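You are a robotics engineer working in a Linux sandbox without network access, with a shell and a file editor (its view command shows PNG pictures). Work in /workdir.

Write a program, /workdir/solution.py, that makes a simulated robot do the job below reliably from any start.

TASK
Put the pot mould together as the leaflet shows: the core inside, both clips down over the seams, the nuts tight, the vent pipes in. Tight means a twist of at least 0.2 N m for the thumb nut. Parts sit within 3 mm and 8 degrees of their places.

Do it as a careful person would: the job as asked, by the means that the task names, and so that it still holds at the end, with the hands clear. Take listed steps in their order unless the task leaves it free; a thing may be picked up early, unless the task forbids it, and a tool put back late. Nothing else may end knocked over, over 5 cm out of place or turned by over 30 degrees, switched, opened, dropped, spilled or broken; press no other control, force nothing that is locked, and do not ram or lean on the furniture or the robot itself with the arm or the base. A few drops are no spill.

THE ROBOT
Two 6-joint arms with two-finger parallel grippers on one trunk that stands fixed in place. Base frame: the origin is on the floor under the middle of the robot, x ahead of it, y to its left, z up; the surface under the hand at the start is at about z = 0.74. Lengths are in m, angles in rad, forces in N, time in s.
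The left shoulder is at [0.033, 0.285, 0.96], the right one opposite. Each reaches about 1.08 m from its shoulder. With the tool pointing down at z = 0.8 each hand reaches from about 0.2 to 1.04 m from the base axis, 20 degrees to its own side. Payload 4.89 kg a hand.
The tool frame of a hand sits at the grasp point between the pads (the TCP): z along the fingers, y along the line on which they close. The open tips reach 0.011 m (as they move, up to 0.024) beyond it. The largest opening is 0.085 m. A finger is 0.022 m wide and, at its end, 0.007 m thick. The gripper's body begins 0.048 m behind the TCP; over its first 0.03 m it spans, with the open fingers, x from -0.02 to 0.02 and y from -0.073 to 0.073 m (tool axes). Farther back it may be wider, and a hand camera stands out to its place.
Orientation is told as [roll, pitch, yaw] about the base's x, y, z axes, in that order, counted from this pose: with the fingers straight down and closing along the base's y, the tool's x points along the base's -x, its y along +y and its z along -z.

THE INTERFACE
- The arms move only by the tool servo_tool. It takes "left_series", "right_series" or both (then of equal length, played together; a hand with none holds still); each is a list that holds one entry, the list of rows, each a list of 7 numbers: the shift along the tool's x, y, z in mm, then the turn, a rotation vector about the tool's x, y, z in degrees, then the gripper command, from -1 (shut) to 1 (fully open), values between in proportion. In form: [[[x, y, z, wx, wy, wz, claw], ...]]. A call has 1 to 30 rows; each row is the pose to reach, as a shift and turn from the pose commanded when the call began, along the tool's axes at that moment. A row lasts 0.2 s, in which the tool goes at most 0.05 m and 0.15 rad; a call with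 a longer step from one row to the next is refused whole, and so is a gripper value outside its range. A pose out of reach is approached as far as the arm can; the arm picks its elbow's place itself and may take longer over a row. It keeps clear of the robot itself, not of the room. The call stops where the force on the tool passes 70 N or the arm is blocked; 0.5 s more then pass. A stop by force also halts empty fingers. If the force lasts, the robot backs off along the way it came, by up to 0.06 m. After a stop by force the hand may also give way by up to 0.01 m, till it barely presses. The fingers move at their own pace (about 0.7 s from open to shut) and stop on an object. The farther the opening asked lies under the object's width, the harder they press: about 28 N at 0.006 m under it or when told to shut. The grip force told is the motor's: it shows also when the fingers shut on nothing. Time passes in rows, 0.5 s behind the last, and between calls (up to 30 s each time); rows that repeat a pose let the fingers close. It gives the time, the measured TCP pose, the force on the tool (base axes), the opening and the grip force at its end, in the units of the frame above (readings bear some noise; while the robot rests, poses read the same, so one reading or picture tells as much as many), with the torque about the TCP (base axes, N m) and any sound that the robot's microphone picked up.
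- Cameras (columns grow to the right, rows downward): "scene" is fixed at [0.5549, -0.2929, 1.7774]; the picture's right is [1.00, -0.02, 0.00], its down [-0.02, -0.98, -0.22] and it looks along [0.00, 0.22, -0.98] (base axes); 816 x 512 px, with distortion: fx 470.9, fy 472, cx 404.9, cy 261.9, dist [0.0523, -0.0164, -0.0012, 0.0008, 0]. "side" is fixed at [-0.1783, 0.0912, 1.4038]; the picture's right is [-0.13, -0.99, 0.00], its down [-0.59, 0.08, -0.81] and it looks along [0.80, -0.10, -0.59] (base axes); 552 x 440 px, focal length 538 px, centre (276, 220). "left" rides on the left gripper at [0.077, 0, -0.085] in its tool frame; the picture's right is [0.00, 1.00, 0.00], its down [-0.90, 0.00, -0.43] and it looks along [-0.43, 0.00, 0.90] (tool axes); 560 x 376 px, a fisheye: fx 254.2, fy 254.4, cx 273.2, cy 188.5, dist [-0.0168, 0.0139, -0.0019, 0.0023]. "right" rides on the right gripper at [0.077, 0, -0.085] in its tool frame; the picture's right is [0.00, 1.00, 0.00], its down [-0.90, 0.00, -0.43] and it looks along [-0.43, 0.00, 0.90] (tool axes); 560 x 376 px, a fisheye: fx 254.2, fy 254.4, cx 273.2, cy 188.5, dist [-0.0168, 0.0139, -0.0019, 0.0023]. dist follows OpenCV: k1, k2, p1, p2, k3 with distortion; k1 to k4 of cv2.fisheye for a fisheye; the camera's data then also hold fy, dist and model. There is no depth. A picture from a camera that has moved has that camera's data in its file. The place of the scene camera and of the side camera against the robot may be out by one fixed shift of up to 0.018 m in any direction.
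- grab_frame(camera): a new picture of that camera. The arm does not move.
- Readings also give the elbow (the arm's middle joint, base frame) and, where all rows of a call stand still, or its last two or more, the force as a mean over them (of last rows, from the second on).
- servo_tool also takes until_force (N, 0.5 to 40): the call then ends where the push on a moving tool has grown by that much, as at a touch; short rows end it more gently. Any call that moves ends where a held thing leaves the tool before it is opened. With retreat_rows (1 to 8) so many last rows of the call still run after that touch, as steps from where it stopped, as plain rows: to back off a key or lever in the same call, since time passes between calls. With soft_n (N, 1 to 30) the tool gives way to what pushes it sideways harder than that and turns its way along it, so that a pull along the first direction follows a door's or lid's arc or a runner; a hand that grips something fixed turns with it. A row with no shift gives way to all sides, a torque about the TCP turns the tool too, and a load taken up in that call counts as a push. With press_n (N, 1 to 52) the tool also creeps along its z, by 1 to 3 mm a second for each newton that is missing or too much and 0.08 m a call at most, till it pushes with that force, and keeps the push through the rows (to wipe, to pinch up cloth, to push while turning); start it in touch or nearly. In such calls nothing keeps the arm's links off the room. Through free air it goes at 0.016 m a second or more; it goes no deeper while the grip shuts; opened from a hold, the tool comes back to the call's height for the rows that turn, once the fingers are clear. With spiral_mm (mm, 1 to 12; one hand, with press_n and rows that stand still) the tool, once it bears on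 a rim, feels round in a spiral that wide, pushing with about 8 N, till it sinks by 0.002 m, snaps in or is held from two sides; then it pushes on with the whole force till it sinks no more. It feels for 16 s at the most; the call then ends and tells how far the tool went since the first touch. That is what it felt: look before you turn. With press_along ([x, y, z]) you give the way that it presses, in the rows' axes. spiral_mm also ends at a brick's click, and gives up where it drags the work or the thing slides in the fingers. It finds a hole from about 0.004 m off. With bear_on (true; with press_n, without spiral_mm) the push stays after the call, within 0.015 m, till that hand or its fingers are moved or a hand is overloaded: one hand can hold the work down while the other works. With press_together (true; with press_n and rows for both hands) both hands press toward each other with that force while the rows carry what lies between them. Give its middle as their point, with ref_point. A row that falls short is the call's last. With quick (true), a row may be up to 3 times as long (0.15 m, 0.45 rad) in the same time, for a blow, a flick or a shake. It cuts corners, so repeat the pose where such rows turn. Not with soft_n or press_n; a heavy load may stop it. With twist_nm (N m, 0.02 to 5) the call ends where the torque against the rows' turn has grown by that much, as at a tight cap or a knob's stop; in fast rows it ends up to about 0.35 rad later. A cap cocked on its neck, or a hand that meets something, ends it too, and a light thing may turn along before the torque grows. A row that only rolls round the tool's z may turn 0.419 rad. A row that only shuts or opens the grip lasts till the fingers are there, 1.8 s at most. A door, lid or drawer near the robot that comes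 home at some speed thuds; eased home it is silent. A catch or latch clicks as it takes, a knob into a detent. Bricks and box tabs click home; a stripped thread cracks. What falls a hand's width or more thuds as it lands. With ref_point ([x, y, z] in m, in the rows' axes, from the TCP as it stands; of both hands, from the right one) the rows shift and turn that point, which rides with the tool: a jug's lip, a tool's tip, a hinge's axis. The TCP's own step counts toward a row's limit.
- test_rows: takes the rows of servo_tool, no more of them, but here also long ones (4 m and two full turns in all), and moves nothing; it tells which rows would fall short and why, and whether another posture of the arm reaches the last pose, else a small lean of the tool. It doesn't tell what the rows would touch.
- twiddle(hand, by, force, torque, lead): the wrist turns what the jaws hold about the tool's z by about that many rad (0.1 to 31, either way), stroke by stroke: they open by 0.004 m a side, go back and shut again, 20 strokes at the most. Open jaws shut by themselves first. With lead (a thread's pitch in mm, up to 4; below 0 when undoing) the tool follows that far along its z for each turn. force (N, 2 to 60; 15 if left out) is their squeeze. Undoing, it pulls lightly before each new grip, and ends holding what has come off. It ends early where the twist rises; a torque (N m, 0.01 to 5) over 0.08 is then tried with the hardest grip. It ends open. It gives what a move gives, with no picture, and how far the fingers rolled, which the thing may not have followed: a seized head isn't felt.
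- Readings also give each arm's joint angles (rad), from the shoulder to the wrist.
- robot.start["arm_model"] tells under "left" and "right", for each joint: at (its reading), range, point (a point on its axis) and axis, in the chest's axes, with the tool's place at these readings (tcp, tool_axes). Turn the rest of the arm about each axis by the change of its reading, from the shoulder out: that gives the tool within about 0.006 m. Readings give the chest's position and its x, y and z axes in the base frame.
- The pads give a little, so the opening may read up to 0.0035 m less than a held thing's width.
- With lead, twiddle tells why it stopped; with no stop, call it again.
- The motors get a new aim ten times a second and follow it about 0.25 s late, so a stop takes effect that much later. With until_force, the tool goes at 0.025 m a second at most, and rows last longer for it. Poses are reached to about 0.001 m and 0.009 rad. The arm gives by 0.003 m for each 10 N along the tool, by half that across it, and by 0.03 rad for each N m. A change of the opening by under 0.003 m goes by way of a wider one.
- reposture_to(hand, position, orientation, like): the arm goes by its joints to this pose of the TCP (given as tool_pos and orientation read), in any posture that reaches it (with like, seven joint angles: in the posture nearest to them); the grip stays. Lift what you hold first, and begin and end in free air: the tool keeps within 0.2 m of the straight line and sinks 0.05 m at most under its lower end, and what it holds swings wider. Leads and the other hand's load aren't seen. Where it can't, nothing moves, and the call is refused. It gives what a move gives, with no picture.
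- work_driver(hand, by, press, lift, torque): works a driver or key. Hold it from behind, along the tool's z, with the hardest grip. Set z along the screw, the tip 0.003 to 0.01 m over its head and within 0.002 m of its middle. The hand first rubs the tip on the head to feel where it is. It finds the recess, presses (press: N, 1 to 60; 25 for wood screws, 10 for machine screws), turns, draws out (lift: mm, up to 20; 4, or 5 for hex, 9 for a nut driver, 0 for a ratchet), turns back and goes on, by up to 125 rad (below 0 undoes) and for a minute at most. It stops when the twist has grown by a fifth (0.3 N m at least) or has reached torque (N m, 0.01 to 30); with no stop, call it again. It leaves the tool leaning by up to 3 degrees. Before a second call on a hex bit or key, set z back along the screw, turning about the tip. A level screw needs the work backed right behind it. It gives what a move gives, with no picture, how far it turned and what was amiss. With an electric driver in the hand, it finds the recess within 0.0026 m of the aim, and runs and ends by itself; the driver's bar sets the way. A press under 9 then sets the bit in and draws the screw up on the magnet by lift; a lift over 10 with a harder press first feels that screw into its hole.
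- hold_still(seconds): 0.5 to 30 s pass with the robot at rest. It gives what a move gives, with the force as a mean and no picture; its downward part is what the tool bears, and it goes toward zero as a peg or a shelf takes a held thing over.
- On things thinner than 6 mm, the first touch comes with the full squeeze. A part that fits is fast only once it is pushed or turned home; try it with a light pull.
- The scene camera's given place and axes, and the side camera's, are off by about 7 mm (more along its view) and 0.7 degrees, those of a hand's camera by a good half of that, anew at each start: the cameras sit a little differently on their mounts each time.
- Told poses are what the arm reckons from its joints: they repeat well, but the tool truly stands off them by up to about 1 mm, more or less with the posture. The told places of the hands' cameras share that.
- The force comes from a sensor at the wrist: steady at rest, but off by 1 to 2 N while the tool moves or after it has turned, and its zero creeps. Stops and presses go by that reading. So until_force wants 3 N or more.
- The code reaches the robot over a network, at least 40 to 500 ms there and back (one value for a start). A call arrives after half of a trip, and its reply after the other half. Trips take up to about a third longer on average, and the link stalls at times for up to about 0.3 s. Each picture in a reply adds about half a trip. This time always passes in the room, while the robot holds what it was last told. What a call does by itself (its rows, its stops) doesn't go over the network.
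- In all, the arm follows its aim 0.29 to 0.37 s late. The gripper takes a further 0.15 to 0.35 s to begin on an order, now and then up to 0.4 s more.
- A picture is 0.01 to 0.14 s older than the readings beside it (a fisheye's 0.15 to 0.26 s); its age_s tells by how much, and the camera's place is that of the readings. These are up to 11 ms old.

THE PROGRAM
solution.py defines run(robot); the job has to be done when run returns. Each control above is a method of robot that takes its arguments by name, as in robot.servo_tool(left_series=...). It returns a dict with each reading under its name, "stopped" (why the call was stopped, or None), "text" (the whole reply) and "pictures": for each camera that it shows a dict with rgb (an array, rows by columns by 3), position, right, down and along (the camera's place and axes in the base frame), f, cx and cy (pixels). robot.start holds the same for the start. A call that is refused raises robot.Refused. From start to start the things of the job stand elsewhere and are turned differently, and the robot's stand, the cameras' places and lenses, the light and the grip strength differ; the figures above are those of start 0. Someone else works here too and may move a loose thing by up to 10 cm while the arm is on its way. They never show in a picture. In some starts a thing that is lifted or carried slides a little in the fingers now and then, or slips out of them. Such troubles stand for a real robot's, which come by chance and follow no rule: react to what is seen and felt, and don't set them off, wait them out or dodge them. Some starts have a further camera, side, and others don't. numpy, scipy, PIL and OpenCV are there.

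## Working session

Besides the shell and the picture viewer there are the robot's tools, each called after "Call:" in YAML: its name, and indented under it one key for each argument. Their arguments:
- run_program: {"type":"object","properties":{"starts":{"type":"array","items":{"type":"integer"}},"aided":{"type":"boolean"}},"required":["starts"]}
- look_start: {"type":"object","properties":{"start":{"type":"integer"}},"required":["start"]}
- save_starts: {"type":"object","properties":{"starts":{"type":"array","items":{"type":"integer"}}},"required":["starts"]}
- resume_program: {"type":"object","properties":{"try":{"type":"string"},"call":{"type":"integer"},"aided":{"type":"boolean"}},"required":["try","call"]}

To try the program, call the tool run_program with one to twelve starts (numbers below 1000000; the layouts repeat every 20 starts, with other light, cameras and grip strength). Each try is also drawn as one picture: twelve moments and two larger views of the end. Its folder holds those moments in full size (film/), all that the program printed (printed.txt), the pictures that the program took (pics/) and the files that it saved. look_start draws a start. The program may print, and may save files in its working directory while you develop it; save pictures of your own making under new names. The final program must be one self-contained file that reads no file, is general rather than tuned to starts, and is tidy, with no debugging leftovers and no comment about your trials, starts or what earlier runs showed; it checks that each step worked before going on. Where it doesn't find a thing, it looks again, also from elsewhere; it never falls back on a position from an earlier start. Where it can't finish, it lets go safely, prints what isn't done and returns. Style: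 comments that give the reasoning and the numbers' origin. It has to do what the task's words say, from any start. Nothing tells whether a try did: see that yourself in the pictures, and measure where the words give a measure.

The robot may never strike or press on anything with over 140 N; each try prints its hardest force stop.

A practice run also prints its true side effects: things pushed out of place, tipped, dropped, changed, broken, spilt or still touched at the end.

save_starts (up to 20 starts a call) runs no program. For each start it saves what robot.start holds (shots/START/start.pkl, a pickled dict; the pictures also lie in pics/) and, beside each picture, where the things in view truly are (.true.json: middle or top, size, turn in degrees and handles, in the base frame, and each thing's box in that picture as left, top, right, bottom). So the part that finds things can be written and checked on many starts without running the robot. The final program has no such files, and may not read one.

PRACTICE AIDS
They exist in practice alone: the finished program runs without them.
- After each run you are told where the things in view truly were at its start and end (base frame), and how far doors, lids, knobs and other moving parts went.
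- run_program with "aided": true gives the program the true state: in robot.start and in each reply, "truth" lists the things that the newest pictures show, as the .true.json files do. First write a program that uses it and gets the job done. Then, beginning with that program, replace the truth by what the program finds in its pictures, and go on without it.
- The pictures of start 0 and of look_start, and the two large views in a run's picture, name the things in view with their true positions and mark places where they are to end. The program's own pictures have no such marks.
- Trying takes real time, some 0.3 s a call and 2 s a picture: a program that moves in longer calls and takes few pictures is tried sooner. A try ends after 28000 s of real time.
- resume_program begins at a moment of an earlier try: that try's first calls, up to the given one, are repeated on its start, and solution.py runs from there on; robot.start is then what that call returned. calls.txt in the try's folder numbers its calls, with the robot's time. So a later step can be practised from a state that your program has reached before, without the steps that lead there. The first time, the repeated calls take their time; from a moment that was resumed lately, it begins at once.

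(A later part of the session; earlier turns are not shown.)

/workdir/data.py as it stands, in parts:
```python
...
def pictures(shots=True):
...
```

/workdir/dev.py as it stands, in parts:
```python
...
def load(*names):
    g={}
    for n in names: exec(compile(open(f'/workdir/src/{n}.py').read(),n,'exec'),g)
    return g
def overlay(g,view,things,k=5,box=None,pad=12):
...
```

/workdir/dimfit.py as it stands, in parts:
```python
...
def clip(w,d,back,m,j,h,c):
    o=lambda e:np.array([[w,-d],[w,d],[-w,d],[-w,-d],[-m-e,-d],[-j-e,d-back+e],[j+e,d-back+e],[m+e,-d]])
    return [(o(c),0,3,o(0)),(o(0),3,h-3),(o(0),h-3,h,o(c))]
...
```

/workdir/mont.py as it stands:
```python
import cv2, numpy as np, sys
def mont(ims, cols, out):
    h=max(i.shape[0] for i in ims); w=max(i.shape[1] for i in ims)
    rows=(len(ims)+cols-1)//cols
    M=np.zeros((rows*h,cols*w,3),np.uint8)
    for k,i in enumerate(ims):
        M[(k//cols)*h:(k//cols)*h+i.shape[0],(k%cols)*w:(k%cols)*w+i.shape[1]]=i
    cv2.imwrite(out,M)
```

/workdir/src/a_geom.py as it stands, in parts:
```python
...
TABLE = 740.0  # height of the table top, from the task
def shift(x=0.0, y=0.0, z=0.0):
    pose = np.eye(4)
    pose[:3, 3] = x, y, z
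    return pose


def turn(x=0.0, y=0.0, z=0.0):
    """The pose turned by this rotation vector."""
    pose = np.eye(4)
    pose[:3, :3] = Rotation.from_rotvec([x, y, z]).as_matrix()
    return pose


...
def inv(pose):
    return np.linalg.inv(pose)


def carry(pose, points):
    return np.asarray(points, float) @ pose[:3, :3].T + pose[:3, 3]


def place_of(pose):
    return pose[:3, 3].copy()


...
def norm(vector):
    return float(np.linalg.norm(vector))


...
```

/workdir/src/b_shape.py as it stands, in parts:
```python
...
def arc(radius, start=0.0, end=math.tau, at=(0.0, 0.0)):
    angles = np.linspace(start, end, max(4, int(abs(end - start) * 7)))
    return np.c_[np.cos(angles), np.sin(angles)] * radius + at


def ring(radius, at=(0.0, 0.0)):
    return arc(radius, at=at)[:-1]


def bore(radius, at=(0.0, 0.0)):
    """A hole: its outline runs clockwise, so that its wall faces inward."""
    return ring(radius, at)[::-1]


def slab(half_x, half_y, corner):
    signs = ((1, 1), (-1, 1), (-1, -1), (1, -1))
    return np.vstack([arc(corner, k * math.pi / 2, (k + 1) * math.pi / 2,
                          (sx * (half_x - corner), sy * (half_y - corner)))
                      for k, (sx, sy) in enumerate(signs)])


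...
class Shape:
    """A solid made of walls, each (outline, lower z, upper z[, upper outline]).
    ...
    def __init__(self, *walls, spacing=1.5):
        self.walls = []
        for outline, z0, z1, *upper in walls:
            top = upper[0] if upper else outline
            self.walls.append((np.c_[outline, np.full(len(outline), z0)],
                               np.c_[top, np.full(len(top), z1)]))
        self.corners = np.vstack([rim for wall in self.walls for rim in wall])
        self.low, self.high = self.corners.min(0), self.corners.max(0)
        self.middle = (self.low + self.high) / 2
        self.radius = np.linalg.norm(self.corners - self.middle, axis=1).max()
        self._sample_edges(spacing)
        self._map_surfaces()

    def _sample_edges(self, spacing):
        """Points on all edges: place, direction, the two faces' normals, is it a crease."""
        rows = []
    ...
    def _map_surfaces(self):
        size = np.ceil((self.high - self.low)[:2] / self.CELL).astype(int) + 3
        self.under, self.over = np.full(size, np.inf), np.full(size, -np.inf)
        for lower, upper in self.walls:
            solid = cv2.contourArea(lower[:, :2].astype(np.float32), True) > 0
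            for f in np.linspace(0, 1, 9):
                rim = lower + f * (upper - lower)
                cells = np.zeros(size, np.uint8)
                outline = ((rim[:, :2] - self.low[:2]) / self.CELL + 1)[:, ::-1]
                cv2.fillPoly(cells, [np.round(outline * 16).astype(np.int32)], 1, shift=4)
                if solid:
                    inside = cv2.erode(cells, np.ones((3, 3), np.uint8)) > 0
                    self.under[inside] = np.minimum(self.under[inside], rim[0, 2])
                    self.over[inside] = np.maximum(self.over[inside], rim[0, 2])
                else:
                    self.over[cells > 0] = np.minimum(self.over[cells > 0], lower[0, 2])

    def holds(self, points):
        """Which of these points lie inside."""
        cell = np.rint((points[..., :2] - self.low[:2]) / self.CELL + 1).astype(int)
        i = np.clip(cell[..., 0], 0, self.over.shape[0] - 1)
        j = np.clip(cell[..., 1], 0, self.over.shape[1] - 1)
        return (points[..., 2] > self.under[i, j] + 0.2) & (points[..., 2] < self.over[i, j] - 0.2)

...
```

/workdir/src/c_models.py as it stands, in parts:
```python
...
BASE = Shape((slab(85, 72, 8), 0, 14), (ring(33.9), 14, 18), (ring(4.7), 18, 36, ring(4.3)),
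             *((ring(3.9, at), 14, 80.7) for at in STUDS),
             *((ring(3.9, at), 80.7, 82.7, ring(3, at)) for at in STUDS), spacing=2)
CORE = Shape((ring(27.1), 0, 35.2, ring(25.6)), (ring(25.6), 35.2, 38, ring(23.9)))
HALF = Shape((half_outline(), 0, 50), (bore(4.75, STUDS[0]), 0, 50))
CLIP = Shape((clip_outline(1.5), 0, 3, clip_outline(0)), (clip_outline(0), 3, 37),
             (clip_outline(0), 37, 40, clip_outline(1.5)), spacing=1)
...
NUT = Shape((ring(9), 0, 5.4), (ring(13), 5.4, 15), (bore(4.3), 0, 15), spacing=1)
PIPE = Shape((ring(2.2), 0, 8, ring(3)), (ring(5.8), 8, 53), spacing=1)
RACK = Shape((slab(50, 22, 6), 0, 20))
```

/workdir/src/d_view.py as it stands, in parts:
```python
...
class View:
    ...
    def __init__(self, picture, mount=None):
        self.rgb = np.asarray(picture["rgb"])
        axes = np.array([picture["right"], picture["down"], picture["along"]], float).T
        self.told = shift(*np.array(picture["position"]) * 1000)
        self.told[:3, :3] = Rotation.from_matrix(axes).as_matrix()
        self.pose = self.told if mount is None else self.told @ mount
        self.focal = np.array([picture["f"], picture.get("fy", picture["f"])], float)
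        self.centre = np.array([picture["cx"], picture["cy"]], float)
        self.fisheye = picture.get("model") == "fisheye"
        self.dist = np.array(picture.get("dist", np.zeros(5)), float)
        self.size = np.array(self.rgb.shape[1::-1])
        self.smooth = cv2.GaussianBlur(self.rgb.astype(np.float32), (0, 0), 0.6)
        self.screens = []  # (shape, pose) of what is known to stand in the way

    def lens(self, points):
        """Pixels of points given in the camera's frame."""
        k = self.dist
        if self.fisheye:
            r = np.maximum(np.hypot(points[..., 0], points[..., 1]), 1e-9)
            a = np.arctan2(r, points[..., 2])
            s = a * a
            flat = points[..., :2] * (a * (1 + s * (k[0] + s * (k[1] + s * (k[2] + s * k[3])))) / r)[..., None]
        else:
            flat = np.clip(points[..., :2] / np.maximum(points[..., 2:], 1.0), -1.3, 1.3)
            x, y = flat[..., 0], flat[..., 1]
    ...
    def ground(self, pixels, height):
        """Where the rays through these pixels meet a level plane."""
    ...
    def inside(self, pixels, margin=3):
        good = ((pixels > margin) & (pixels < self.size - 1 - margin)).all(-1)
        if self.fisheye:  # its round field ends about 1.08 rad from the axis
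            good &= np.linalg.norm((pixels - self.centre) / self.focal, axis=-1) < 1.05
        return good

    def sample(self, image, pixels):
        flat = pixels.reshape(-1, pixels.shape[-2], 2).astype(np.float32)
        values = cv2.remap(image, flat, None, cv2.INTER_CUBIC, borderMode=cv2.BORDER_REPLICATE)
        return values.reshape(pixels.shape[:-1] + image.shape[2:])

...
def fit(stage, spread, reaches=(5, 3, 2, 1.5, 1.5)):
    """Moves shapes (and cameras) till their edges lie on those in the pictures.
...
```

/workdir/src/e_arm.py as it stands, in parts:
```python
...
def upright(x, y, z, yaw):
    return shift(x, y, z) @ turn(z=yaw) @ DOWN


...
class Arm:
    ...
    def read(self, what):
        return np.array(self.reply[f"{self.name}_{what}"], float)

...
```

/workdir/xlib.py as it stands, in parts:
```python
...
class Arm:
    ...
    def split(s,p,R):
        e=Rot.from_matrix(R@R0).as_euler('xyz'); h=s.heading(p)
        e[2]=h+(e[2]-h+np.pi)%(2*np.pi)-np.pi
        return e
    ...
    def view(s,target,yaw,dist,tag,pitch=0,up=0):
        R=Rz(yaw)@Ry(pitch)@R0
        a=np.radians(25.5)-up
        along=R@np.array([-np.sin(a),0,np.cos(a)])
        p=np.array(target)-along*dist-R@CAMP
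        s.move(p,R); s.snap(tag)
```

View /workdir/v/nuts.png

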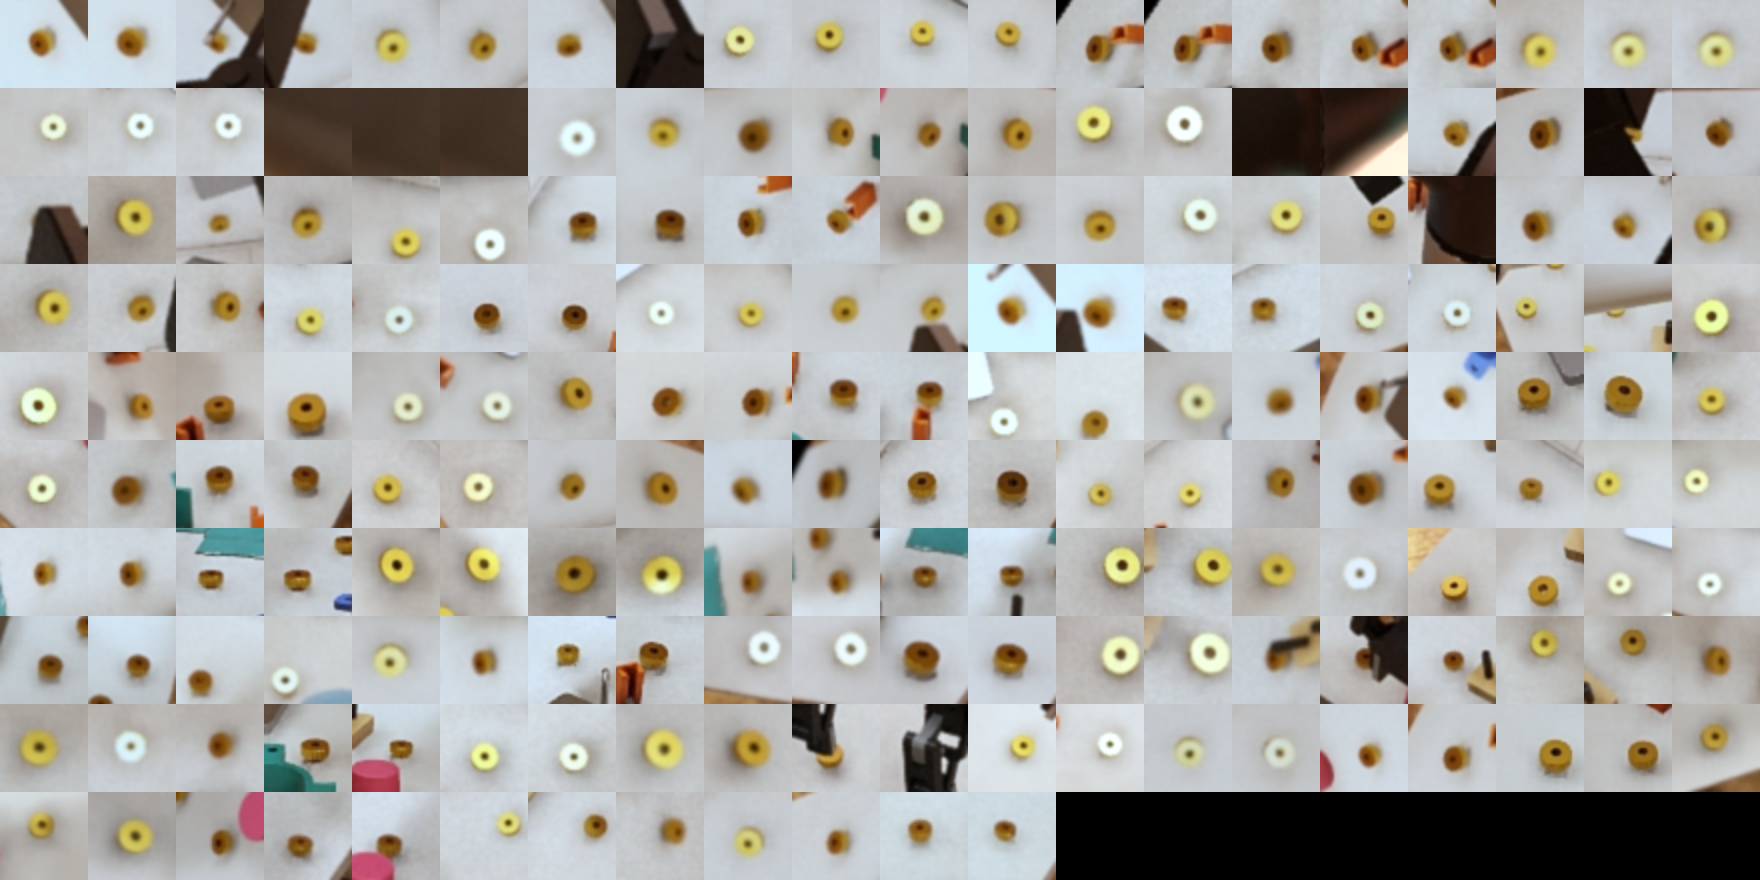

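```bash
cd /workdir; cat > src/f_find.py <<'E'

# ---------------------------------------------------------------- finding things


class Kind:
    """One kind of thing: its shape, its colour and the ways it can lie."""

    def __init__(self, name, shape, hue, vivid, downs=(), round_=False, foot=0.0):
        self.name, self.shape, self.hue, self.vivid, self.round = name, shape, hue, vivid, round_
        self.rests = [shift(z=foot)]
        for down in downs:
            lying = np.eye(4)
            lying[:3, :3] = Rotation.align_vectors([(0, 0, -1)], [down])[0].as_matrix()
            self.rests.append(shift(z=-carry(lying, shape.corners)[:, 2].min()) @ lying)

    def mask(self, view):
        """The pixels that have its colour."""
        hue, vivid, bright = view.tones()
        if self.hue is None:
            return bright < 0.42
        mask = ((hue - self.hue[0]) % 360 < (self.hue[1] - self.hue[0]) % 360) & (vivid > self.vivid) & (bright > 0.1)
        if self.shape is NUT:  # brass mirrors the lamp, and then outshines the table round it
            small = cv2.resize(np.uint8(np.clip(bright * 160, 0, 255)), None, fx=0.25, fy=0.25)
            table = cv2.resize(cv2.medianBlur(small, 31), tuple(view.size)) / 160
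            mask |= bright > table + 0.12
        return mask


KINDS = {
    "core": Kind("core", CORE, (325, 5), 0.35, [(0, 0, 1), (1, 0, 0.04)], True),
    "half": Kind("half", HALF, (135, 195), 0.3, [(-1, 0, 0), (49, 66, 0)]),
    "clip": Kind("clip", CLIP, (3, 29), 0.55, [(0, 1, 0), (0, -1, 0), (1, 0, 0)]),
    "plate": Kind("plate", PLATE, (208, 250), 0.25, [(0, 0, 1)]),
    "nut": Kind("nut", NUT, (26, 90), 0.33, [(0, 0, 1), (1, 0, 0), (5.4, 0, -4)], True),
    "pipe": Kind("pipe", PIPE, None, 0, [(1, 0, 0)], True, foot=12),
    "rack": Kind("rack", RACK, (27, 55), 0.24),
}


def silhouette(view, shape, pose, corner, zoom, size):
    """The shape as the camera sees it, in a square window of the picture."""
    mask = np.zeros((size, size), np.uint8)
    for wall in shape.solids:
        lower, upper = np.int32(((view.pixels(carry(pose, wall)) - corner) * zoom) * 16)
        for face in (lower, upper, *np.stack([lower, upper, np.roll(upper, 1, 0), np.roll(lower, 1, 0)], 1)):
            cv2.fillPoly(mask, [face], 1, shift=4)
    return mask


def centre_of(mask):
    return np.array(ndimage.center_of_mass(mask)[::-1]) if mask.any() else np.zeros(2)


def sightings(view, kind, rests, near=None, within=np.inf):
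    """For each patch of the kind's colour, the poses that would give its outline, best first.

    Each comes with the share of overlap of patch and silhouette.
    """
    shape, found = kind.shape, []
    mask = np.uint8(kind.mask(view))
    for outline in cv2.findContours(mask, cv2.RETR_EXTERNAL, cv2.CHAIN_APPROX_NONE)[0]:
        middle, radius = cv2.minEnclosingCircle(outline)
        if radius < 2.5 or not view.inside(np.array(middle), radius / 2):
            continue
        place = view.ground(middle, TABLE + shape.middle[2])[0]
        expected = shape.radius * view.focal[0] / norm(place - place_of(view.pose))
        if not 0.3 * expected < radius < 1.5 * expected or near is not None and norm((place - near)[:2]) > within:
            continue
        size, zoom = 96, 28 / max(expected, radius)
        corner = np.array(middle) - size / 2 / zoom
        solid = cv2.drawContours(np.zeros_like(mask), [outline], 0, 255, -1)
        window = np.array([[zoom, 0, -corner[0] * zoom], [0, zoom, -corner[1] * zoom]])
        patch = cv2.warpAffine(solid, window, (size, size)) > 127
        poses = []
        for rest in rests:
            height = TABLE + carry(rest, shape.middle)[2]
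            x, y, _ = view.ground(middle, height)[0]
            for yaw in np.arange(0, math.tau, math.tau if kind.round and abs(rest[2, 2]) > 0.99 else math.pi / 12):
                pose = shift(x, y, TABLE) @ turn(z=yaw) @ shift(*-carry(rest, shape.middle)[:2]) @ rest
                drawn = silhouette(view, shape, pose, corner, zoom, size)
                centres = np.array([centre_of(drawn), centre_of(patch)])
                drawn = np.roll(drawn, np.int32(np.round(centres[1] - centres[0]))[::-1], (0, 1)) > 0
                start, end = view.ground(centres / zoom + corner, height)
                poses.append(((drawn & patch).sum() / (drawn | patch).sum(), shift(*end - start) @ pose))
        # A loose part has bare table round it; a drawing of it or a knot in the floor has not.
        rim = (cv2.dilate(np.uint8(patch), np.ones((19, 19))) > cv2.dilate(np.uint8(patch), np.ones((11, 11))))
        _, vivid, bright = (cv2.warpAffine(tone, window, (size, size))[rim] for tone in view.tones())
        found.append((np.mean((vivid < 0.25) & (bright > 0.5)), sorted(poses, key=lambda p: -p[0])))
    return sorted(found, key=lambda f: -f[1][0][0])


def flat(pose, x):
    """The pose moved over the table: two shifts and a turn about its own upright."""
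    return shift(*place_of(pose) + (x[0], x[1], 0)) @ turn(z=x[2]) @ shift(*-place_of(pose)) @ pose


def locate(view, things, spread, reaches=(8, 5, 3, 2, 1.5, 1.5)):
    """Slides these things over the table as one till they match the picture.

    Returns that move, the share of edges matched and the number of edge points in view.
    """
    first, camera = things[0][1], view.pose

    def move(x):
        return flat(first, x) @ inv(first)

    x, match, count = fit(lambda x: [(view, camera, [(shape, move(x) @ pose) for shape, pose in things])],
                          spread, reaches)
    return move(x), match, count


def base_sightings(view):
    """Poses of the base, best first. It mirrors the room, so only its outline tells it."""
    cell = 2.5
    xs, ys = np.arange(150, 1000, cell), np.arange(-500, 500, cell)
    grid = np.stack(np.broadcast_arrays(xs[None], ys[:, None], TABLE + 14), -1)
    pixels = view.pixels(grid)
    top = view.sample(view.smooth, pixels).mean(2)
    slope = (cv2.Sobel(top, -1, 1, 0) + 1j * cv2.Sobel(top, -1, 0, 1)) / 8 * view.inside(pixels)
    # Squaring the slope makes an edge count the same whichever of its sides is the darker.
    edges = slope ** 2 / (np.abs(slope) ** 2 + 3 ** 2)
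    edges = ndimage.gaussian_filter(edges, 0.8)
    rims = BASE.edges[np.isin(BASE.edges[:, 2], (14, 18)) & (np.abs(BASE.edges[:, 11]) == 1)
                      & (np.hypot(*BASE.edges[:, :2].T) > 20)]
    yaws, scores = np.arange(0, math.pi, 0.06), []
    for yaw in yaws:
        at = np.int32(np.round(carry(turn(z=yaw), rims[:, :3])[:, :2] / cell)) + 46
        kernel = np.zeros((93, 93), complex)
        np.add.at(kernel, (at[:, 1], at[:, 0]), ((rims[:, 6] + 1j * rims[:, 7]) * np.exp(1j * yaw)) ** 2)
        scores.append(sum(cv2.filter2D(np.float32(part(edges)), -1, np.float32(part(kernel)))
                          for part in (np.real, np.imag)) / len(rims))
    best, which, found = np.max(scores, 0), np.argmax(scores, 0), []
    for _ in range(3):
        row, column = np.unravel_index(best.argmax(), best.shape)
        pose = shift(xs[column], ys[row], TABLE) @ turn(z=yaws[which[row, column]])
        move, match, count = locate(view, [(BASE, pose)], (4, 4, 0.04), (4, 3, 2, 1.5, 1.5))
        found.append((match, count, best.max(), move @ pose))
        cv2.circle(best, (int(column), int(row)), 20, 0, -1)
    return sorted(found, key=lambda f: -f[2])
E
python3 - <<'E'
p='/workdir/src/b_shape.py'; s=open(p).read()
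s=s.replace("""        self.corners = np.vstack([rim for wall in self.walls for rim in wall])
""","""        self.corners = np.vstack([rim for wall in self.walls for rim in wall])
        self.solids = [np.array(wall) for wall in self.walls if is_solid(wall[0])]
""")
s=s.replace("""            solid = cv2.contourArea(lower[:, :2].astype(np.float32), True) > 0
""","")
s=s.replace("                if solid:\n","                if is_solid(lower):\n")
s=s.replace('''def slab(half_x''','''def is_solid(outline):
    return cv2.contourArea(np.float32(outline[:, :2]), True) > 0


def slab(half_x''')
open(p,'w').write(s)
p='/workdir/src/d_view.py'; s=open(p).read()
s=s.replace("""        self.screens = []  # (shape, pose) of what is known to stand in the way
""","""        self.screens = []  # (shape, pose) of what is known to stand in the way
        self._tones = None

    def tones(self):
        \"\"\"Hue (degrees), saturation and brightness, with the pale table taken as white.\"\"\"
        if self._tones is None:
            high, low = self.smooth.max(2), self.smooth.min(2)
            pale = (low > 0.62 * high) & (high > 110) & (high < 250)
            white = np.median(self.smooth[pale], 0) if pale.any() else 200
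            self._tones = cv2.split(cv2.cvtColor(np.float32(self.smooth / white), cv2.COLOR_RGB2HSV))
        return self._tones
""")
open(p,'w').write(s)
E
cat > t_find.py <<'E'
import sys,time; sys.path.insert(0,'/workdir')
from dev import *; import data, numpy as np, cv2, math
g=load('a_geom','b_shape','c_models','d_view','f_find')
NAME={'core':'mould core','half':'mould half','clip':'seam clip','plate':'pouring plate','nut':'thumb nut','pipe':'vent pipe','rack':'pipe rack'}
res=[]
t0=time.time()
for tag,n,p,T in data.pictures():
    if n=='side' or (n!='scene' and int(tag.split('_')[0])<20): continue
    v=g['View'](p)
    b=g['base_sightings'](v)
    tb=[t for t in T if t['name']=='mould base'][0]
    print(tag,'base',[(round(m,2),c,round(float(s),2),int(np.linalg.norm(P[:2,3]-np.array(tb['centre'][:2])*1000))) for m,c,s,P in b])
    for k,kind in g['KINDS'].items():
        tr=[np.array(t['centre'])*1000 for t in T if t['name']==NAME[k]]
        for bare,poses in g['sightings'](v,kind,kind.rests[:1]):
            c=g['carry'](poses[0][1],kind.shape.middle)
            d=min([np.linalg.norm((c-t)[:2]) for t in tr]+[999])
            res.append((tag,n,k,poses[0][0],bare,d,c))
print(time.time()-t0)
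pickle.dump(res,open('/tmp/res.pkl','wb'))
E
python3 t_find.py
```

```text
20_0left base [(0.75, 852, 0.56, 4), (0.28, 799, 0.32, 530), (0.23, 847, 0.3, 558)]
20_1left base [(0.66, 856, 0.37, 5), (0.29, 859, 0.33, 426), (0.29, 858, 0.27, 299)]
20_2right base [(0.79, 867, 0.53, 5), (0.29, 781, 0.3, 277), (0.37, 859, 0.3, 273)]
20_3right base [(0.22, 806, 0.45, 177), (0.5, 798, 0.37, 7), (0.23, 868, 0.35, 280)]
20_4scene base [(0.87, 707, 0.72, 14), (0.19, 641, 0.33, 180), (0.24, 876, 0.32, 316)]
23_0left base [(0.82, 796, 0.55, 3), (0.42, 833, 0.32, 190), (0.24, 512, 0.28, 317)]
23_1left base [(0.75, 859, 0.51, 3), (0.45, 849, 0.3, 421), (0.32, 857, 0.28, 478)]
23_2right base [(0.54, 787, 0.47, 4), (0.21, 808, 0.28, 189), (0.2, 856, 0.26, 289)]
23_3right base [(0.66, 847, 0.48, 3), (0.36, 781, 0.33, 181), (0.41, 865, 0.3, 341)]
23_4scene base [(0.92, 801, 0.62, 8), (0.38, 804, 0.29, 265), (0.37, 815, 0.29, 397)]
25_0left base [(0.4, 868, 0.56, 9), (0.21, 798, 0.32, 293), (0.26, 805, 0.31, 217)]
25_1left base [(0.36, 667, 0.37, 447), (0.32, 754, 0.36, 236), (0.49, 392, 0.32, 502)]
25_2right base [(0.75, 851, 0.56, 2), (0.2, 733, 0.33, 304), (0.25, 858, 0.25, 529)]
25_3right base [(0.42, 855, 0.36, 13), (0.18, 855, 0.28, 298), (0.28, 855, 0.28, 210)]
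25_4scene base [(0.91, 817, 0.68, 10), (0.16, 710, 0.3, 175), (0.45, 868, 0.3, 264)]
26_0left base [(0.61, 807, 0.56, 1), (0.4, 867, 0.27, 449), (0.34, 855, 0.26, 257)]
26_1left base [(0.35, 755, 0.31, 338), (0.21, 796, 0.28, 198), (0.24, 805, 0.27, 320)]
26_2right base [(0.76, 868, 0.57, 2), (0.25, 833, 0.35, 270), (0.46, 765, 0.33, 346)]
26_3right base [(0.52, 861, 0.38, 287), (0.48, 769, 0.32, 4), (0.22, 855, 0.3, 254)]
26_4scene base [(0.83, 633, 0.74, 21), (0.29, 866, 0.28, 302), (0.21, 875, 0.28, 252)]
27_0left base [(0.39, 856, 0.33, 537), (0.4, 857, 0.27, 496), (0.14, 796, 0.26, 188)]
27_1left base [(0.69, 855, 0.53, 0), (0.42, 856, 0.34, 626), (0.25, 796, 0.27, 546)]
27_2right base [(0.29, 857, 0.31, 718), (0.37, 777, 0.29, 621), (0.23, 795, 0.28, 327)]
27_3right base [(0.65, 698, 0.45, 6), (0.41, 798, 0.34, 380), (0.41, 796, 0.29, 365)]
27_4scene base [(0.82, 632, 0.7, 8), (0.13, 818, 0.3, 187), (0.4, 791, 0.26, 377)]
32_0left base [(0.81, 707, 0.58, 5), (0.34, 800, 0.3, 370), (0.19, 800, 0.28, 506)]
32_1left base [(0.78, 861, 0.51, 5), (0.4, 855, 0.39, 223), (0.13, 679, 0.3, 184)]
32_2right base [(0.81, 859, 0.56, 4), (0.32, 858, 0.32, 487), (0.3, 865, 0.29, 314)]
32_3right base [(0.79, 850, 0.57, 6), (0.31, 859, 0.3, 599), (0.27, 792, 0.29, 604)]
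32_4scene base [(0.89, 830, 0.66, 13), (0.34, 753, 0.39, 763), (0.22, 875, 0.37, 541)]
0_scene base [(0.56, 775, 0.43, 5), (0.11, 880, 0.31, 479), (0.28, 750, 0.3, 186)]
1_scene base [(0.96, 810, 0.67, 5), (0.35, 807, 0.34, 344), (0.18, 839, 0.33, 710)]
2_scene base [(0.79, 804, 0.72, 10), (0.33, 864, 0.33, 464), (0.36, 814, 0.31, 418)]
3_scene base [(0.88, 871, 0.59, 13), (0.28, 882, 0.4, 359), (0.16, 875, 0.33, 307)]
4_scene base [(0.83, 635, 0.65, 28), (0.37, 787, 0.3, 475), (0.27, 879, 0.3, 156)]
5_scene base [(0.76, 881, 0.62, 7), (0.39, 879, 0.28, 337), (0.18, 652, 0.27, 183)]
6_scene base [(0.73, 783, 0.57, 9), (0.21, 881, 0.33, 484), (0.21, 791, 0.29, 395)]
7_scene base [(0.68, 709, 0.61, 7), (0.35, 881, 0.34, 481), (0.42, 880, 0.32, 530)]
8_scene base [(0.92, 628, 0.64, 22), (0.29, 802, 0.32, 308), (0.22, 626, 0.3, 164)]
9_scene base [(0.75, 784, 0.61, 5), (0.33, 626, 0.33, 196), (0.37, 878, 0.3, 500)]
10_scene base [(0.93, 814, 0.6, 17), (0.31, 872, 0.39, 479), (0.21, 784, 0.39, 189)]
11_scene base [(0.91, 741, 0.65, 19), (0.35, 870, 0.35, 470), (0.36, 814, 0.33, 419)]
12_scene base [(0.67, 880, 0.62, 29), (0.33, 552, 0.33, 351), (0.24, 783, 0.31, 522)]
13_scene base [(0.89, 645, 0.69, 15), (0.2, 878, 0.31, 270), (0.39, 792, 0.3, 433)]
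14_scene base [(0.76, 882, 0.6, 12), (0.25, 784, 0.38, 140), (0.39, 866, 0.31, 414)]
15_scene base [(0.96, 637, 0.72, 20), (0.54, 654, 0.32, 306), (0.49, 660, 0.3, 270)]
16_scene base [(0.92, 775, 0.7, 7), (0.24, 877, 0.43, 258), (0.35, 883, 0.33, 577)]
17_scene base [(0.87, 817, 0.54, 11), (0.41, 787, 0.31, 304), (0.38, 792, 0.31, 236)]
18_scene base [(0.93, 771, 0.7, 15), (0.31, 812, 0.32, 474), (0.13, 700, 0.3, 218)]
19_scene base [(0.9, 815, 0.57, 28), (0.38, 634, 0.36, 186), (0.44, 870, 0.3, 652)]
230.20276474952698
```

```bash
cd /workdir; cat > /tmp/s5.py <<'E'
import pickle,numpy as np
res=pickle.load(open('/tmp/res.pkl','rb'))
for cam in ('scene','hand'):
  for k in ('core','half','clip','plate','nut','pipe','rack'):
    R=[r for r in res if r[2]==k and (r[1]=='scene')==(cam=='scene')]
    lim=40 if cam=='scene' else 15
    tr=sorted([(round(r[3],2),round(r[4],2),r[0]) for r in R if r[5]<lim]); fa=sorted([(round(r[3],2),round(r[4],2),r[0],int(r[5])) for r in R if r[5]>=lim and r[4]>0.5],reverse=True)
    f=lambda L:' '.join('%.2f/%.2f/%s'%(x[0],x[1],x[2])+('/%d'%x[3] if len(x)>3 else '') for x in L)
    print(cam,k,len(tr),'median',np.median([t[0] for t in tr]) if tr else 0,'\n   true worst',f(tr[:6]),'\n   bare worst',f(sorted(tr,key=lambda t:t[1])[:3]),'\n   false best',len(fa),f(fa[:6]))
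E
python3 /tmp/s5.py
```

```text
scene core 26 median 0.91 
   true worst 0.08/0.39/17_scene 0.30/0.53/17_scene 0.83/1.00/12_scene 0.84/1.00/11_scene 0.84/1.00/7_scene 0.88/1.00/13_scene 
   bare worst 0.08/0.39/17_scene 0.30/0.53/17_scene 0.95/0.96/3_scene 
   false best 42 0.24/1.00/1_scene/604 0.24/1.00/10_scene/605 0.23/1.00/2_scene/385 0.23/1.00/14_scene/662 0.22/1.00/17_scene/666 0.22/1.00/13_scene/447
scene half 52 median 0.645 
   true worst 0.46/1.00/7_scene 0.48/0.98/12_scene 0.49/0.99/4_scene 0.49/1.00/17_scene 0.50/0.61/14_scene 0.54/1.00/15_scene 
   bare worst 0.50/0.61/14_scene 0.68/0.66/6_scene 0.65/0.77/26_4scene 
   false best 84 0.66/0.84/19_scene/999 0.63/1.00/17_scene/999 0.63/0.50/25_4scene/996 0.60/0.70/4_scene/999 0.59/0.71/20_4scene/999 0.57/0.71/0_scene/999
scene clip 52 median 0.565 
   true worst 0.21/0.81/17_scene 0.29/0.89/18_scene 0.31/0.89/23_4scene 0.34/0.93/26_4scene 0.36/0.87/13_scene 0.36/1.00/12_scene 
   bare worst 0.78/0.75/0_scene 0.21/0.81/17_scene 0.36/0.87/13_scene 
   false best 31 0.33/0.74/7_scene/422 0.32/0.59/12_scene/121 0.19/0.74/20_4scene/254 0.19/0.50/14_scene/243 0.18/0.95/10_scene/497 0.18/0.90/27_4scene/158
scene plate 26 median 0.88 
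   true worst 0.72/0.85/17_scene 0.82/0.78/16_scene 0.83/1.00/0_scene 0.84/1.00/9_scene 0.86/0.81/8_scene 0.86/1.00/12_scene 
   bare worst 0.82/0.78/16_scene 0.86/0.81/8_scene 0.72/0.85/17_scene 
   false best 62 0.19/1.00/20_4scene/190 0.19/1.00/10_scene/221 0.19/0.94/14_scene/196 0.18/1.00/1_scene/181 0.18/0.99/17_scene/283 0.18/0.98/26_4scene/127
scene nut 53 median 0.87 
   true worst 0.06/1.00/9_scene 0.73/0.97/1_scene 0.74/1.00/3_scene 0.75/1.00/1_scene 0.75/1.00/27_4scene 0.76/1.00/0_scene 
   bare worst 0.73/0.97/1_scene 0.83/0.98/12_scene 0.84/0.98/14_scene 
   false best 414 0.75/0.65/17_scene/543 0.61/0.99/11_scene/498 0.59/0.75/27_4scene/666 0.56/1.00/20_4scene/502 0.56/0.98/16_scene/273 0.55/1.00/20_4scene/248
scene pipe 21 median 0.56 
   true worst 0.38/0.31/7_scene 0.45/0.16/10_scene 0.45/0.32/7_scene 0.48/0.30/18_scene 0.48/0.40/17_scene 0.50/0.27/1_scene 
   bare worst 0.56/0.03/15_scene 0.56/0.03/8_scene 0.57/0.05/19_scene 
   false best 357 0.71/0.71/15_scene/329 0.70/0.65/26_4scene/532 0.67/0.75/2_scene/473 0.63/0.54/15_scene/424 0.61/0.95/8_scene/506 0.58/0.68/7_scene/269
scene rack 22 median 0.8 
   true worst 0.07/0.78/13_scene 0.07/0.81/14_scene 0.10/0.85/27_4scene 0.10/0.89/27_4scene 0.12/0.93/14_scene 0.20/0.97/11_scene 
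   bare worst 0.07/0.78/13_scene 0.07/0.81/14_scene 0.10/0.85/27_4scene 
   false best 71 0.88/1.00/17_scene/999 0.80/1.00/7_scene/999 0.73/1.00/1_scene/733 0.68/1.00/15_scene/732 0.67/1.00/19_scene/800 0.67/1.00/16_scene/999
hand core 21 median 0.89 
   true worst 0.83/1.00/25_1left 0.84/0.71/20_2right 0.86/0.76/26_1left 0.86/1.00/25_0left 0.87/1.00/20_1left 0.87/1.00/27_1left 
   bare worst 0.88/0.68/23_2right 0.88/0.68/23_3right 0.84/0.71/20_2right 
   false best 17 0.68/0.60/27_3right/756 0.61/1.00/32_0left/650 0.61/1.00/20_2right/999 0.55/1.00/26_0left/814 0.48/0.60/27_1left/766 0.42/1.00/32_2right/675
hand half 33 median 0.72 
   true worst 0.38/1.00/25_0left 0.44/0.67/23_0left 0.57/0.76/23_2right 0.58/1.00/26_0left 0.61/1.00/25_1left 0.62/0.86/32_1left 
   bare worst 0.75/0.50/26_2right 0.73/0.61/32_3right 0.65/0.64/20_2right 
   false best 45 0.74/1.00/27_3right/999 0.74/0.90/25_3right/822 0.73/0.81/26_2right/999 0.72/0.80/23_3right/999 0.71/0.68/25_2right/999 0.69/1.00/25_2right/999
hand clip 44 median 0.71 
   true worst 0.29/0.94/25_0left 0.38/0.90/32_1left 0.40/0.96/20_0left 0.47/0.98/25_0left 0.51/0.98/32_0left 0.56/1.00/20_0left 
   bare worst 0.75/0.60/26_1left 0.83/0.70/32_3right 0.75/0.76/32_2right 
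   false best 15 0.26/0.58/32_1left/477 0.23/1.00/23_1left/307 0.23/0.97/32_0left/239 0.22/1.00/32_0left/325 0.19/0.99/20_0left/228 0.18/0.98/27_0left/162
hand plate 21 median 0.85 
   true worst 0.81/1.00/20_3right 0.81/1.00/25_0left 0.82/1.00/20_0left 0.82/1.00/26_0left 0.83/1.00/25_1left 0.83/1.00/26_3right 
   bare worst 0.86/0.79/27_3right 0.84/0.85/20_2right 0.86/0.93/23_1left 
   false best 28 0.34/0.98/26_3right/203 0.29/0.89/27_3right/237 0.28/0.98/26_2right/181 0.28/0.57/25_1left/293 0.27/0.91/23_3right/216 0.23/0.60/20_2right/202
hand nut 31 median 0.89 
   true worst 0.09/0.46/26_2right 0.52/0.93/23_3right 0.78/1.00/20_3right 0.81/0.69/25_2right 0.82/0.83/23_1left 0.82/1.00/25_1left 
   bare worst 0.09/0.46/26_2right 0.81/0.69/25_2right 0.82/0.83/23_1left 
   false best 164 0.84/1.00/27_3right/490 0.79/1.00/25_0left/304 0.75/1.00/27_2right/331 0.70/0.80/32_2right/302 0.69/1.00/20_2right/344 0.69/0.77/23_2right/561
hand pipe 28 median 0.595 
   true worst 0.41/0.46/27_3right 0.44/0.47/25_1left 0.50/0.60/25_1left 0.51/0.37/20_0left 0.51/0.43/23_3right 0.52/0.00/25_0left 
   bare worst 0.52/0.00/25_0left 0.57/0.05/32_3right 0.53/0.11/27_2right 
   false best 95 0.66/0.79/20_3right/379 0.54/0.64/23_2right/670 0.53/0.64/23_2right/611 0.53/0.54/20_1left/23 0.53/0.51/20_3right/432 0.51/0.57/27_3right/449
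hand rack 17 median 0.85 
   true worst 0.70/1.00/23_3right 0.73/1.00/27_3right 0.76/0.97/20_1left 0.78/0.96/26_0left 0.81/1.00/26_3right 0.82/0.96/26_1left 
   bare worst 0.83/0.88/20_0left 0.85/0.92/27_1left 0.78/0.96/26_0left 
   false best 44 0.83/0.79/20_0left/785 0.74/1.00/32_3right/823 0.68/1.00/25_3right/805 0.67/1.00/26_3right/782 0.65/0.78/23_0left/556 0.64/0.61/23_1left/262
```

```bash
cd /workdir; cat > /tmp/s6.py <<'E'
import sys; sys.path.insert(0,'/workdir')
from dev import *; import data, numpy as np, cv2
g=load('a_geom','b_shape','c_models','d_view','f_find')
NAME={'half':'mould half','clip':'seam clip','rack':'pipe rack'}
ims=[]
for k in NAME:
  c=0
  for tag,n,p,T in data.pictures():
    if tag not in ('17_scene','18_scene','23_4scene','26_4scene','13_scene','12_scene','14_scene','27_4scene','32_1left','20_0left','7_scene','4_scene'): continue
    v=g['View'](p); m=g['KINDS'][k].mask(v)
    for t in [t for t in T if t['name']==NAME[k]][:1]:
        px=v.pixels(np.array(t['centre'])[None]*1000)[0]; r=20 if k=='clip' else 40
        W=np.array([[70/r,0,70-px[0]*70/r],[0,70/r,70-px[1]*70/r]])
        a=cv2.warpAffine(v.rgb[:,:,::-1],W,(140,140),flags=cv2.INTER_NEAREST); b=cv2.warpAffine(np.uint8(m)*255,W,(140,140),flags=cv2.INTER_NEAREST)
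        ims.append(np.vstack([a,np.dstack([b]*3)]))
        x,y=px.astype(int); H,S,V=[q[max(y-r,0):y+r,max(x-r,0):x+r] for q in v.tones()]
        if k!='half' and S.size: s=S>0.6*np.percentile(S,98); print(k,tag,np.percentile(H[s],[10,50,90]).round(),np.percentile(S[s],[10,50,90]).round(2))
mont(ims,12,'/workdir/v/masks.png')
E
python3 /tmp/s6.py
```

```text
clip 20_0left [16. 23. 26.] [0.51 0.66 0.87]
clip 23_4scene [17. 21. 24.] [0.39 0.53 0.81]
clip 26_4scene [17. 19. 20.] [0.44 0.57 0.68]
clip 27_4scene [15. 21. 25.] [0.53 0.71 0.95]
clip 32_1left [19. 23. 26.] [0.6  0.77 0.94]
clip 4_scene [18. 20. 22.] [0.52 0.69 0.78]
clip 7_scene [16. 47. 54.] [0.44 0.52 0.76]
clip 12_scene [16. 22. 24.] [0.49 0.65 0.89]
clip 13_scene [17. 19. 20.] [0.48 0.62 0.74]
clip 14_scene [15. 20. 24.] [0.58 0.75 0.91]
clip 17_scene [16. 19. 21.] [0.37 0.53 0.72]
clip 18_scene [ 16.  19. 346.] [0.4  0.54 0.85]
rack 20_0left [21. 28. 31.] [0.56 0.64 0.81]
rack 23_4scene [36. 41. 45.] [0.17 0.2  0.25]
rack 26_4scene [32. 37. 41.] [0.21 0.25 0.3 ]
rack 27_4scene [31. 37. 41.] [0.23 0.27 0.41]
rack 32_1left [29. 36. 40.] [0.39 0.46 0.56]
rack 4_scene [ 32. 222. 224.] [0.32 0.47 0.56]
rack 12_scene [27. 36. 40.] [0.42 0.47 0.69]
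rack 13_scene [32. 37. 40.] [0.21 0.25 0.31]
rack 14_scene [31. 35. 39.] [0.22 0.25 0.37]
rack 18_scene [28. 35. 38.] [0.3  0.35 0.48]
```

View /workdir/v/masks.png

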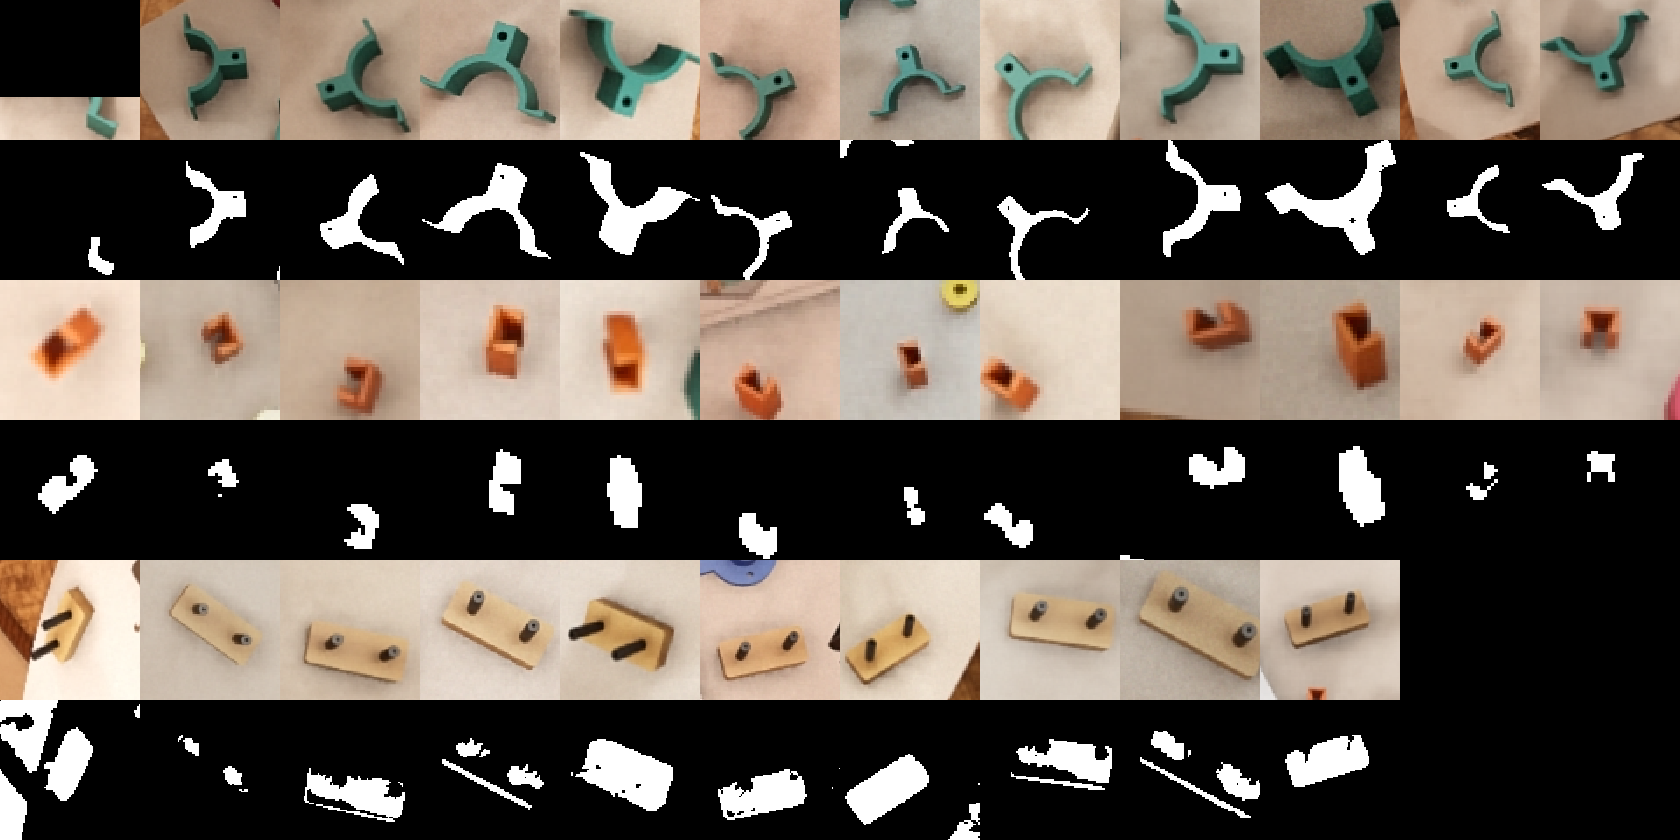

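```bash
cd /workdir; python3 - <<'E'
p='/workdir/src/b_shape.py'; s=open(p).read()
s=s.replace("""        self._map_surfaces()

""","""        self._map_surfaces()
        self._sample_skin()

""",1)
s=s.replace('''    def holds(self, points):''','''    def _sample_skin(self):
        """Points spread over its whole surface."""
        step = max(1.5, self.radius / 16)
        grid = np.stack(np.meshgrid(*(np.arange(a + 0.7, b, step) for a, b in zip(self.low, self.high))), -1)
        grid = grid.reshape(-1, 3)[self.holds(grid.reshape(-1, 3))]
        buried = np.all([self.holds(grid + way * step) for way in (*np.eye(3), *-np.eye(3))], 0)
        self.skin = grid[~buried]

    def holds(self, points):''')
open(p,'w').write(s)
E
cat > src/c_models.py <<'E'

def half_outline():
    side = np.vstack([[[72, 10]], arc(41, math.asin(10 / 41), math.acos(2.9 / 41)),
                      [[2.9, 49], [5.8, 59], [0, 59]]])
    return np.vstack([side, arc(34.3, math.pi / 2, -math.pi / 2), side[::-1] * (1, -1)])


def clip_outline():
    jaw = np.array([[8.3, 4.4], [5.1, -7.4], [11, -7.4], [11, 7.4]])
    return np.vstack([jaw, jaw[::-1] * (-1, 1)])


def plate_outline():
    reach = math.asin(13 / 41.8)
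    side = np.vstack([arc(6, 0, math.pi / 2, (67, 7)), arc(41.8, reach, math.pi - reach),
                      arc(6, math.pi / 2, math.pi, (-67, 7))])
    return np.vstack([side, -side])


# Sizes in mm, measured by fitting these shapes to close-ups. Each part's origin is on its
# underside: the halves' on the pot's axis, the others' in their middle.
STUDS = ((60, 0), (-60, 0))
VENTS = ((0, 30), (0, -30))
BASE = Shape((slab(85, 72, 8), 0, 14), (ring(33.9), 14, 18), (ring(4.7), 18, 36, ring(4.3)),
             *((ring(3.9, at), 14, 80.7) for at in STUDS),
             *((ring(3.9, at), 80.7, 82.7, ring(3, at)) for at in STUDS), spacing=2)
CORE = Shape((ring(27.1), 0, 35.2, ring(25.6)), (ring(25.6), 35.2, 38, ring(23.9)))
HALF = Shape((half_outline(), 0, 50), (bore(4.75, STUDS[0]), 0, 50))
CLIP = Shape((clip_outline(), 0, 40), spacing=1)
PLATE = Shape((plate_outline(), 0, 8), (ring(19), 8, 30), (bore(16.4), 20, 30),
              *((bore(4.7, at), 0, 8) for at in STUDS), *((bore(3.4, at), 0, 8) for at in VENTS))
NUT = Shape((ring(9), 0, 5.4), (ring(13), 5.4, 15), (bore(4.3), 0, 15), spacing=1)
PIPE = Shape((ring(2.2), 0, 8, ring(3)), (ring(5.8), 8, 53), spacing=1)
RACK = Shape((slab(50, 22, 6), 0, 20))
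E
cat > /tmp/s7.py <<'E'
import sys; sys.path.insert(0,'/workdir')
from dev import *; import numpy as np, cv2
g=load('a_geom','b_shape','c_models','d_view','e_arm')
log=pickle.load(open('/workdir/runs/005_start1/log.pkl','rb'))
start=pickle.load(open('/workdir/shots/1/start.pkl','rb'))
ims=[]
for name,stage,rgb,cam,tool,P in log:
    if name=='clip':
        v=g['View'](dict(start['pictures']['left'],rgb=rgb)); v.pose=cam
        if stage in('pre','shut'):
            ims.append(overlay(g,v,[(g['CLIP'],P)],box=420))
        else:
            ims.append(cv2.resize(rgb[90:300,170:380,::-1],None,fx=2,fy=2,interpolation=cv2.INTER_CUBIC))
mont(ims,4,'/workdir/v/clip.png')
E
python3 /tmp/s7.py
```

```text
(no output)
```

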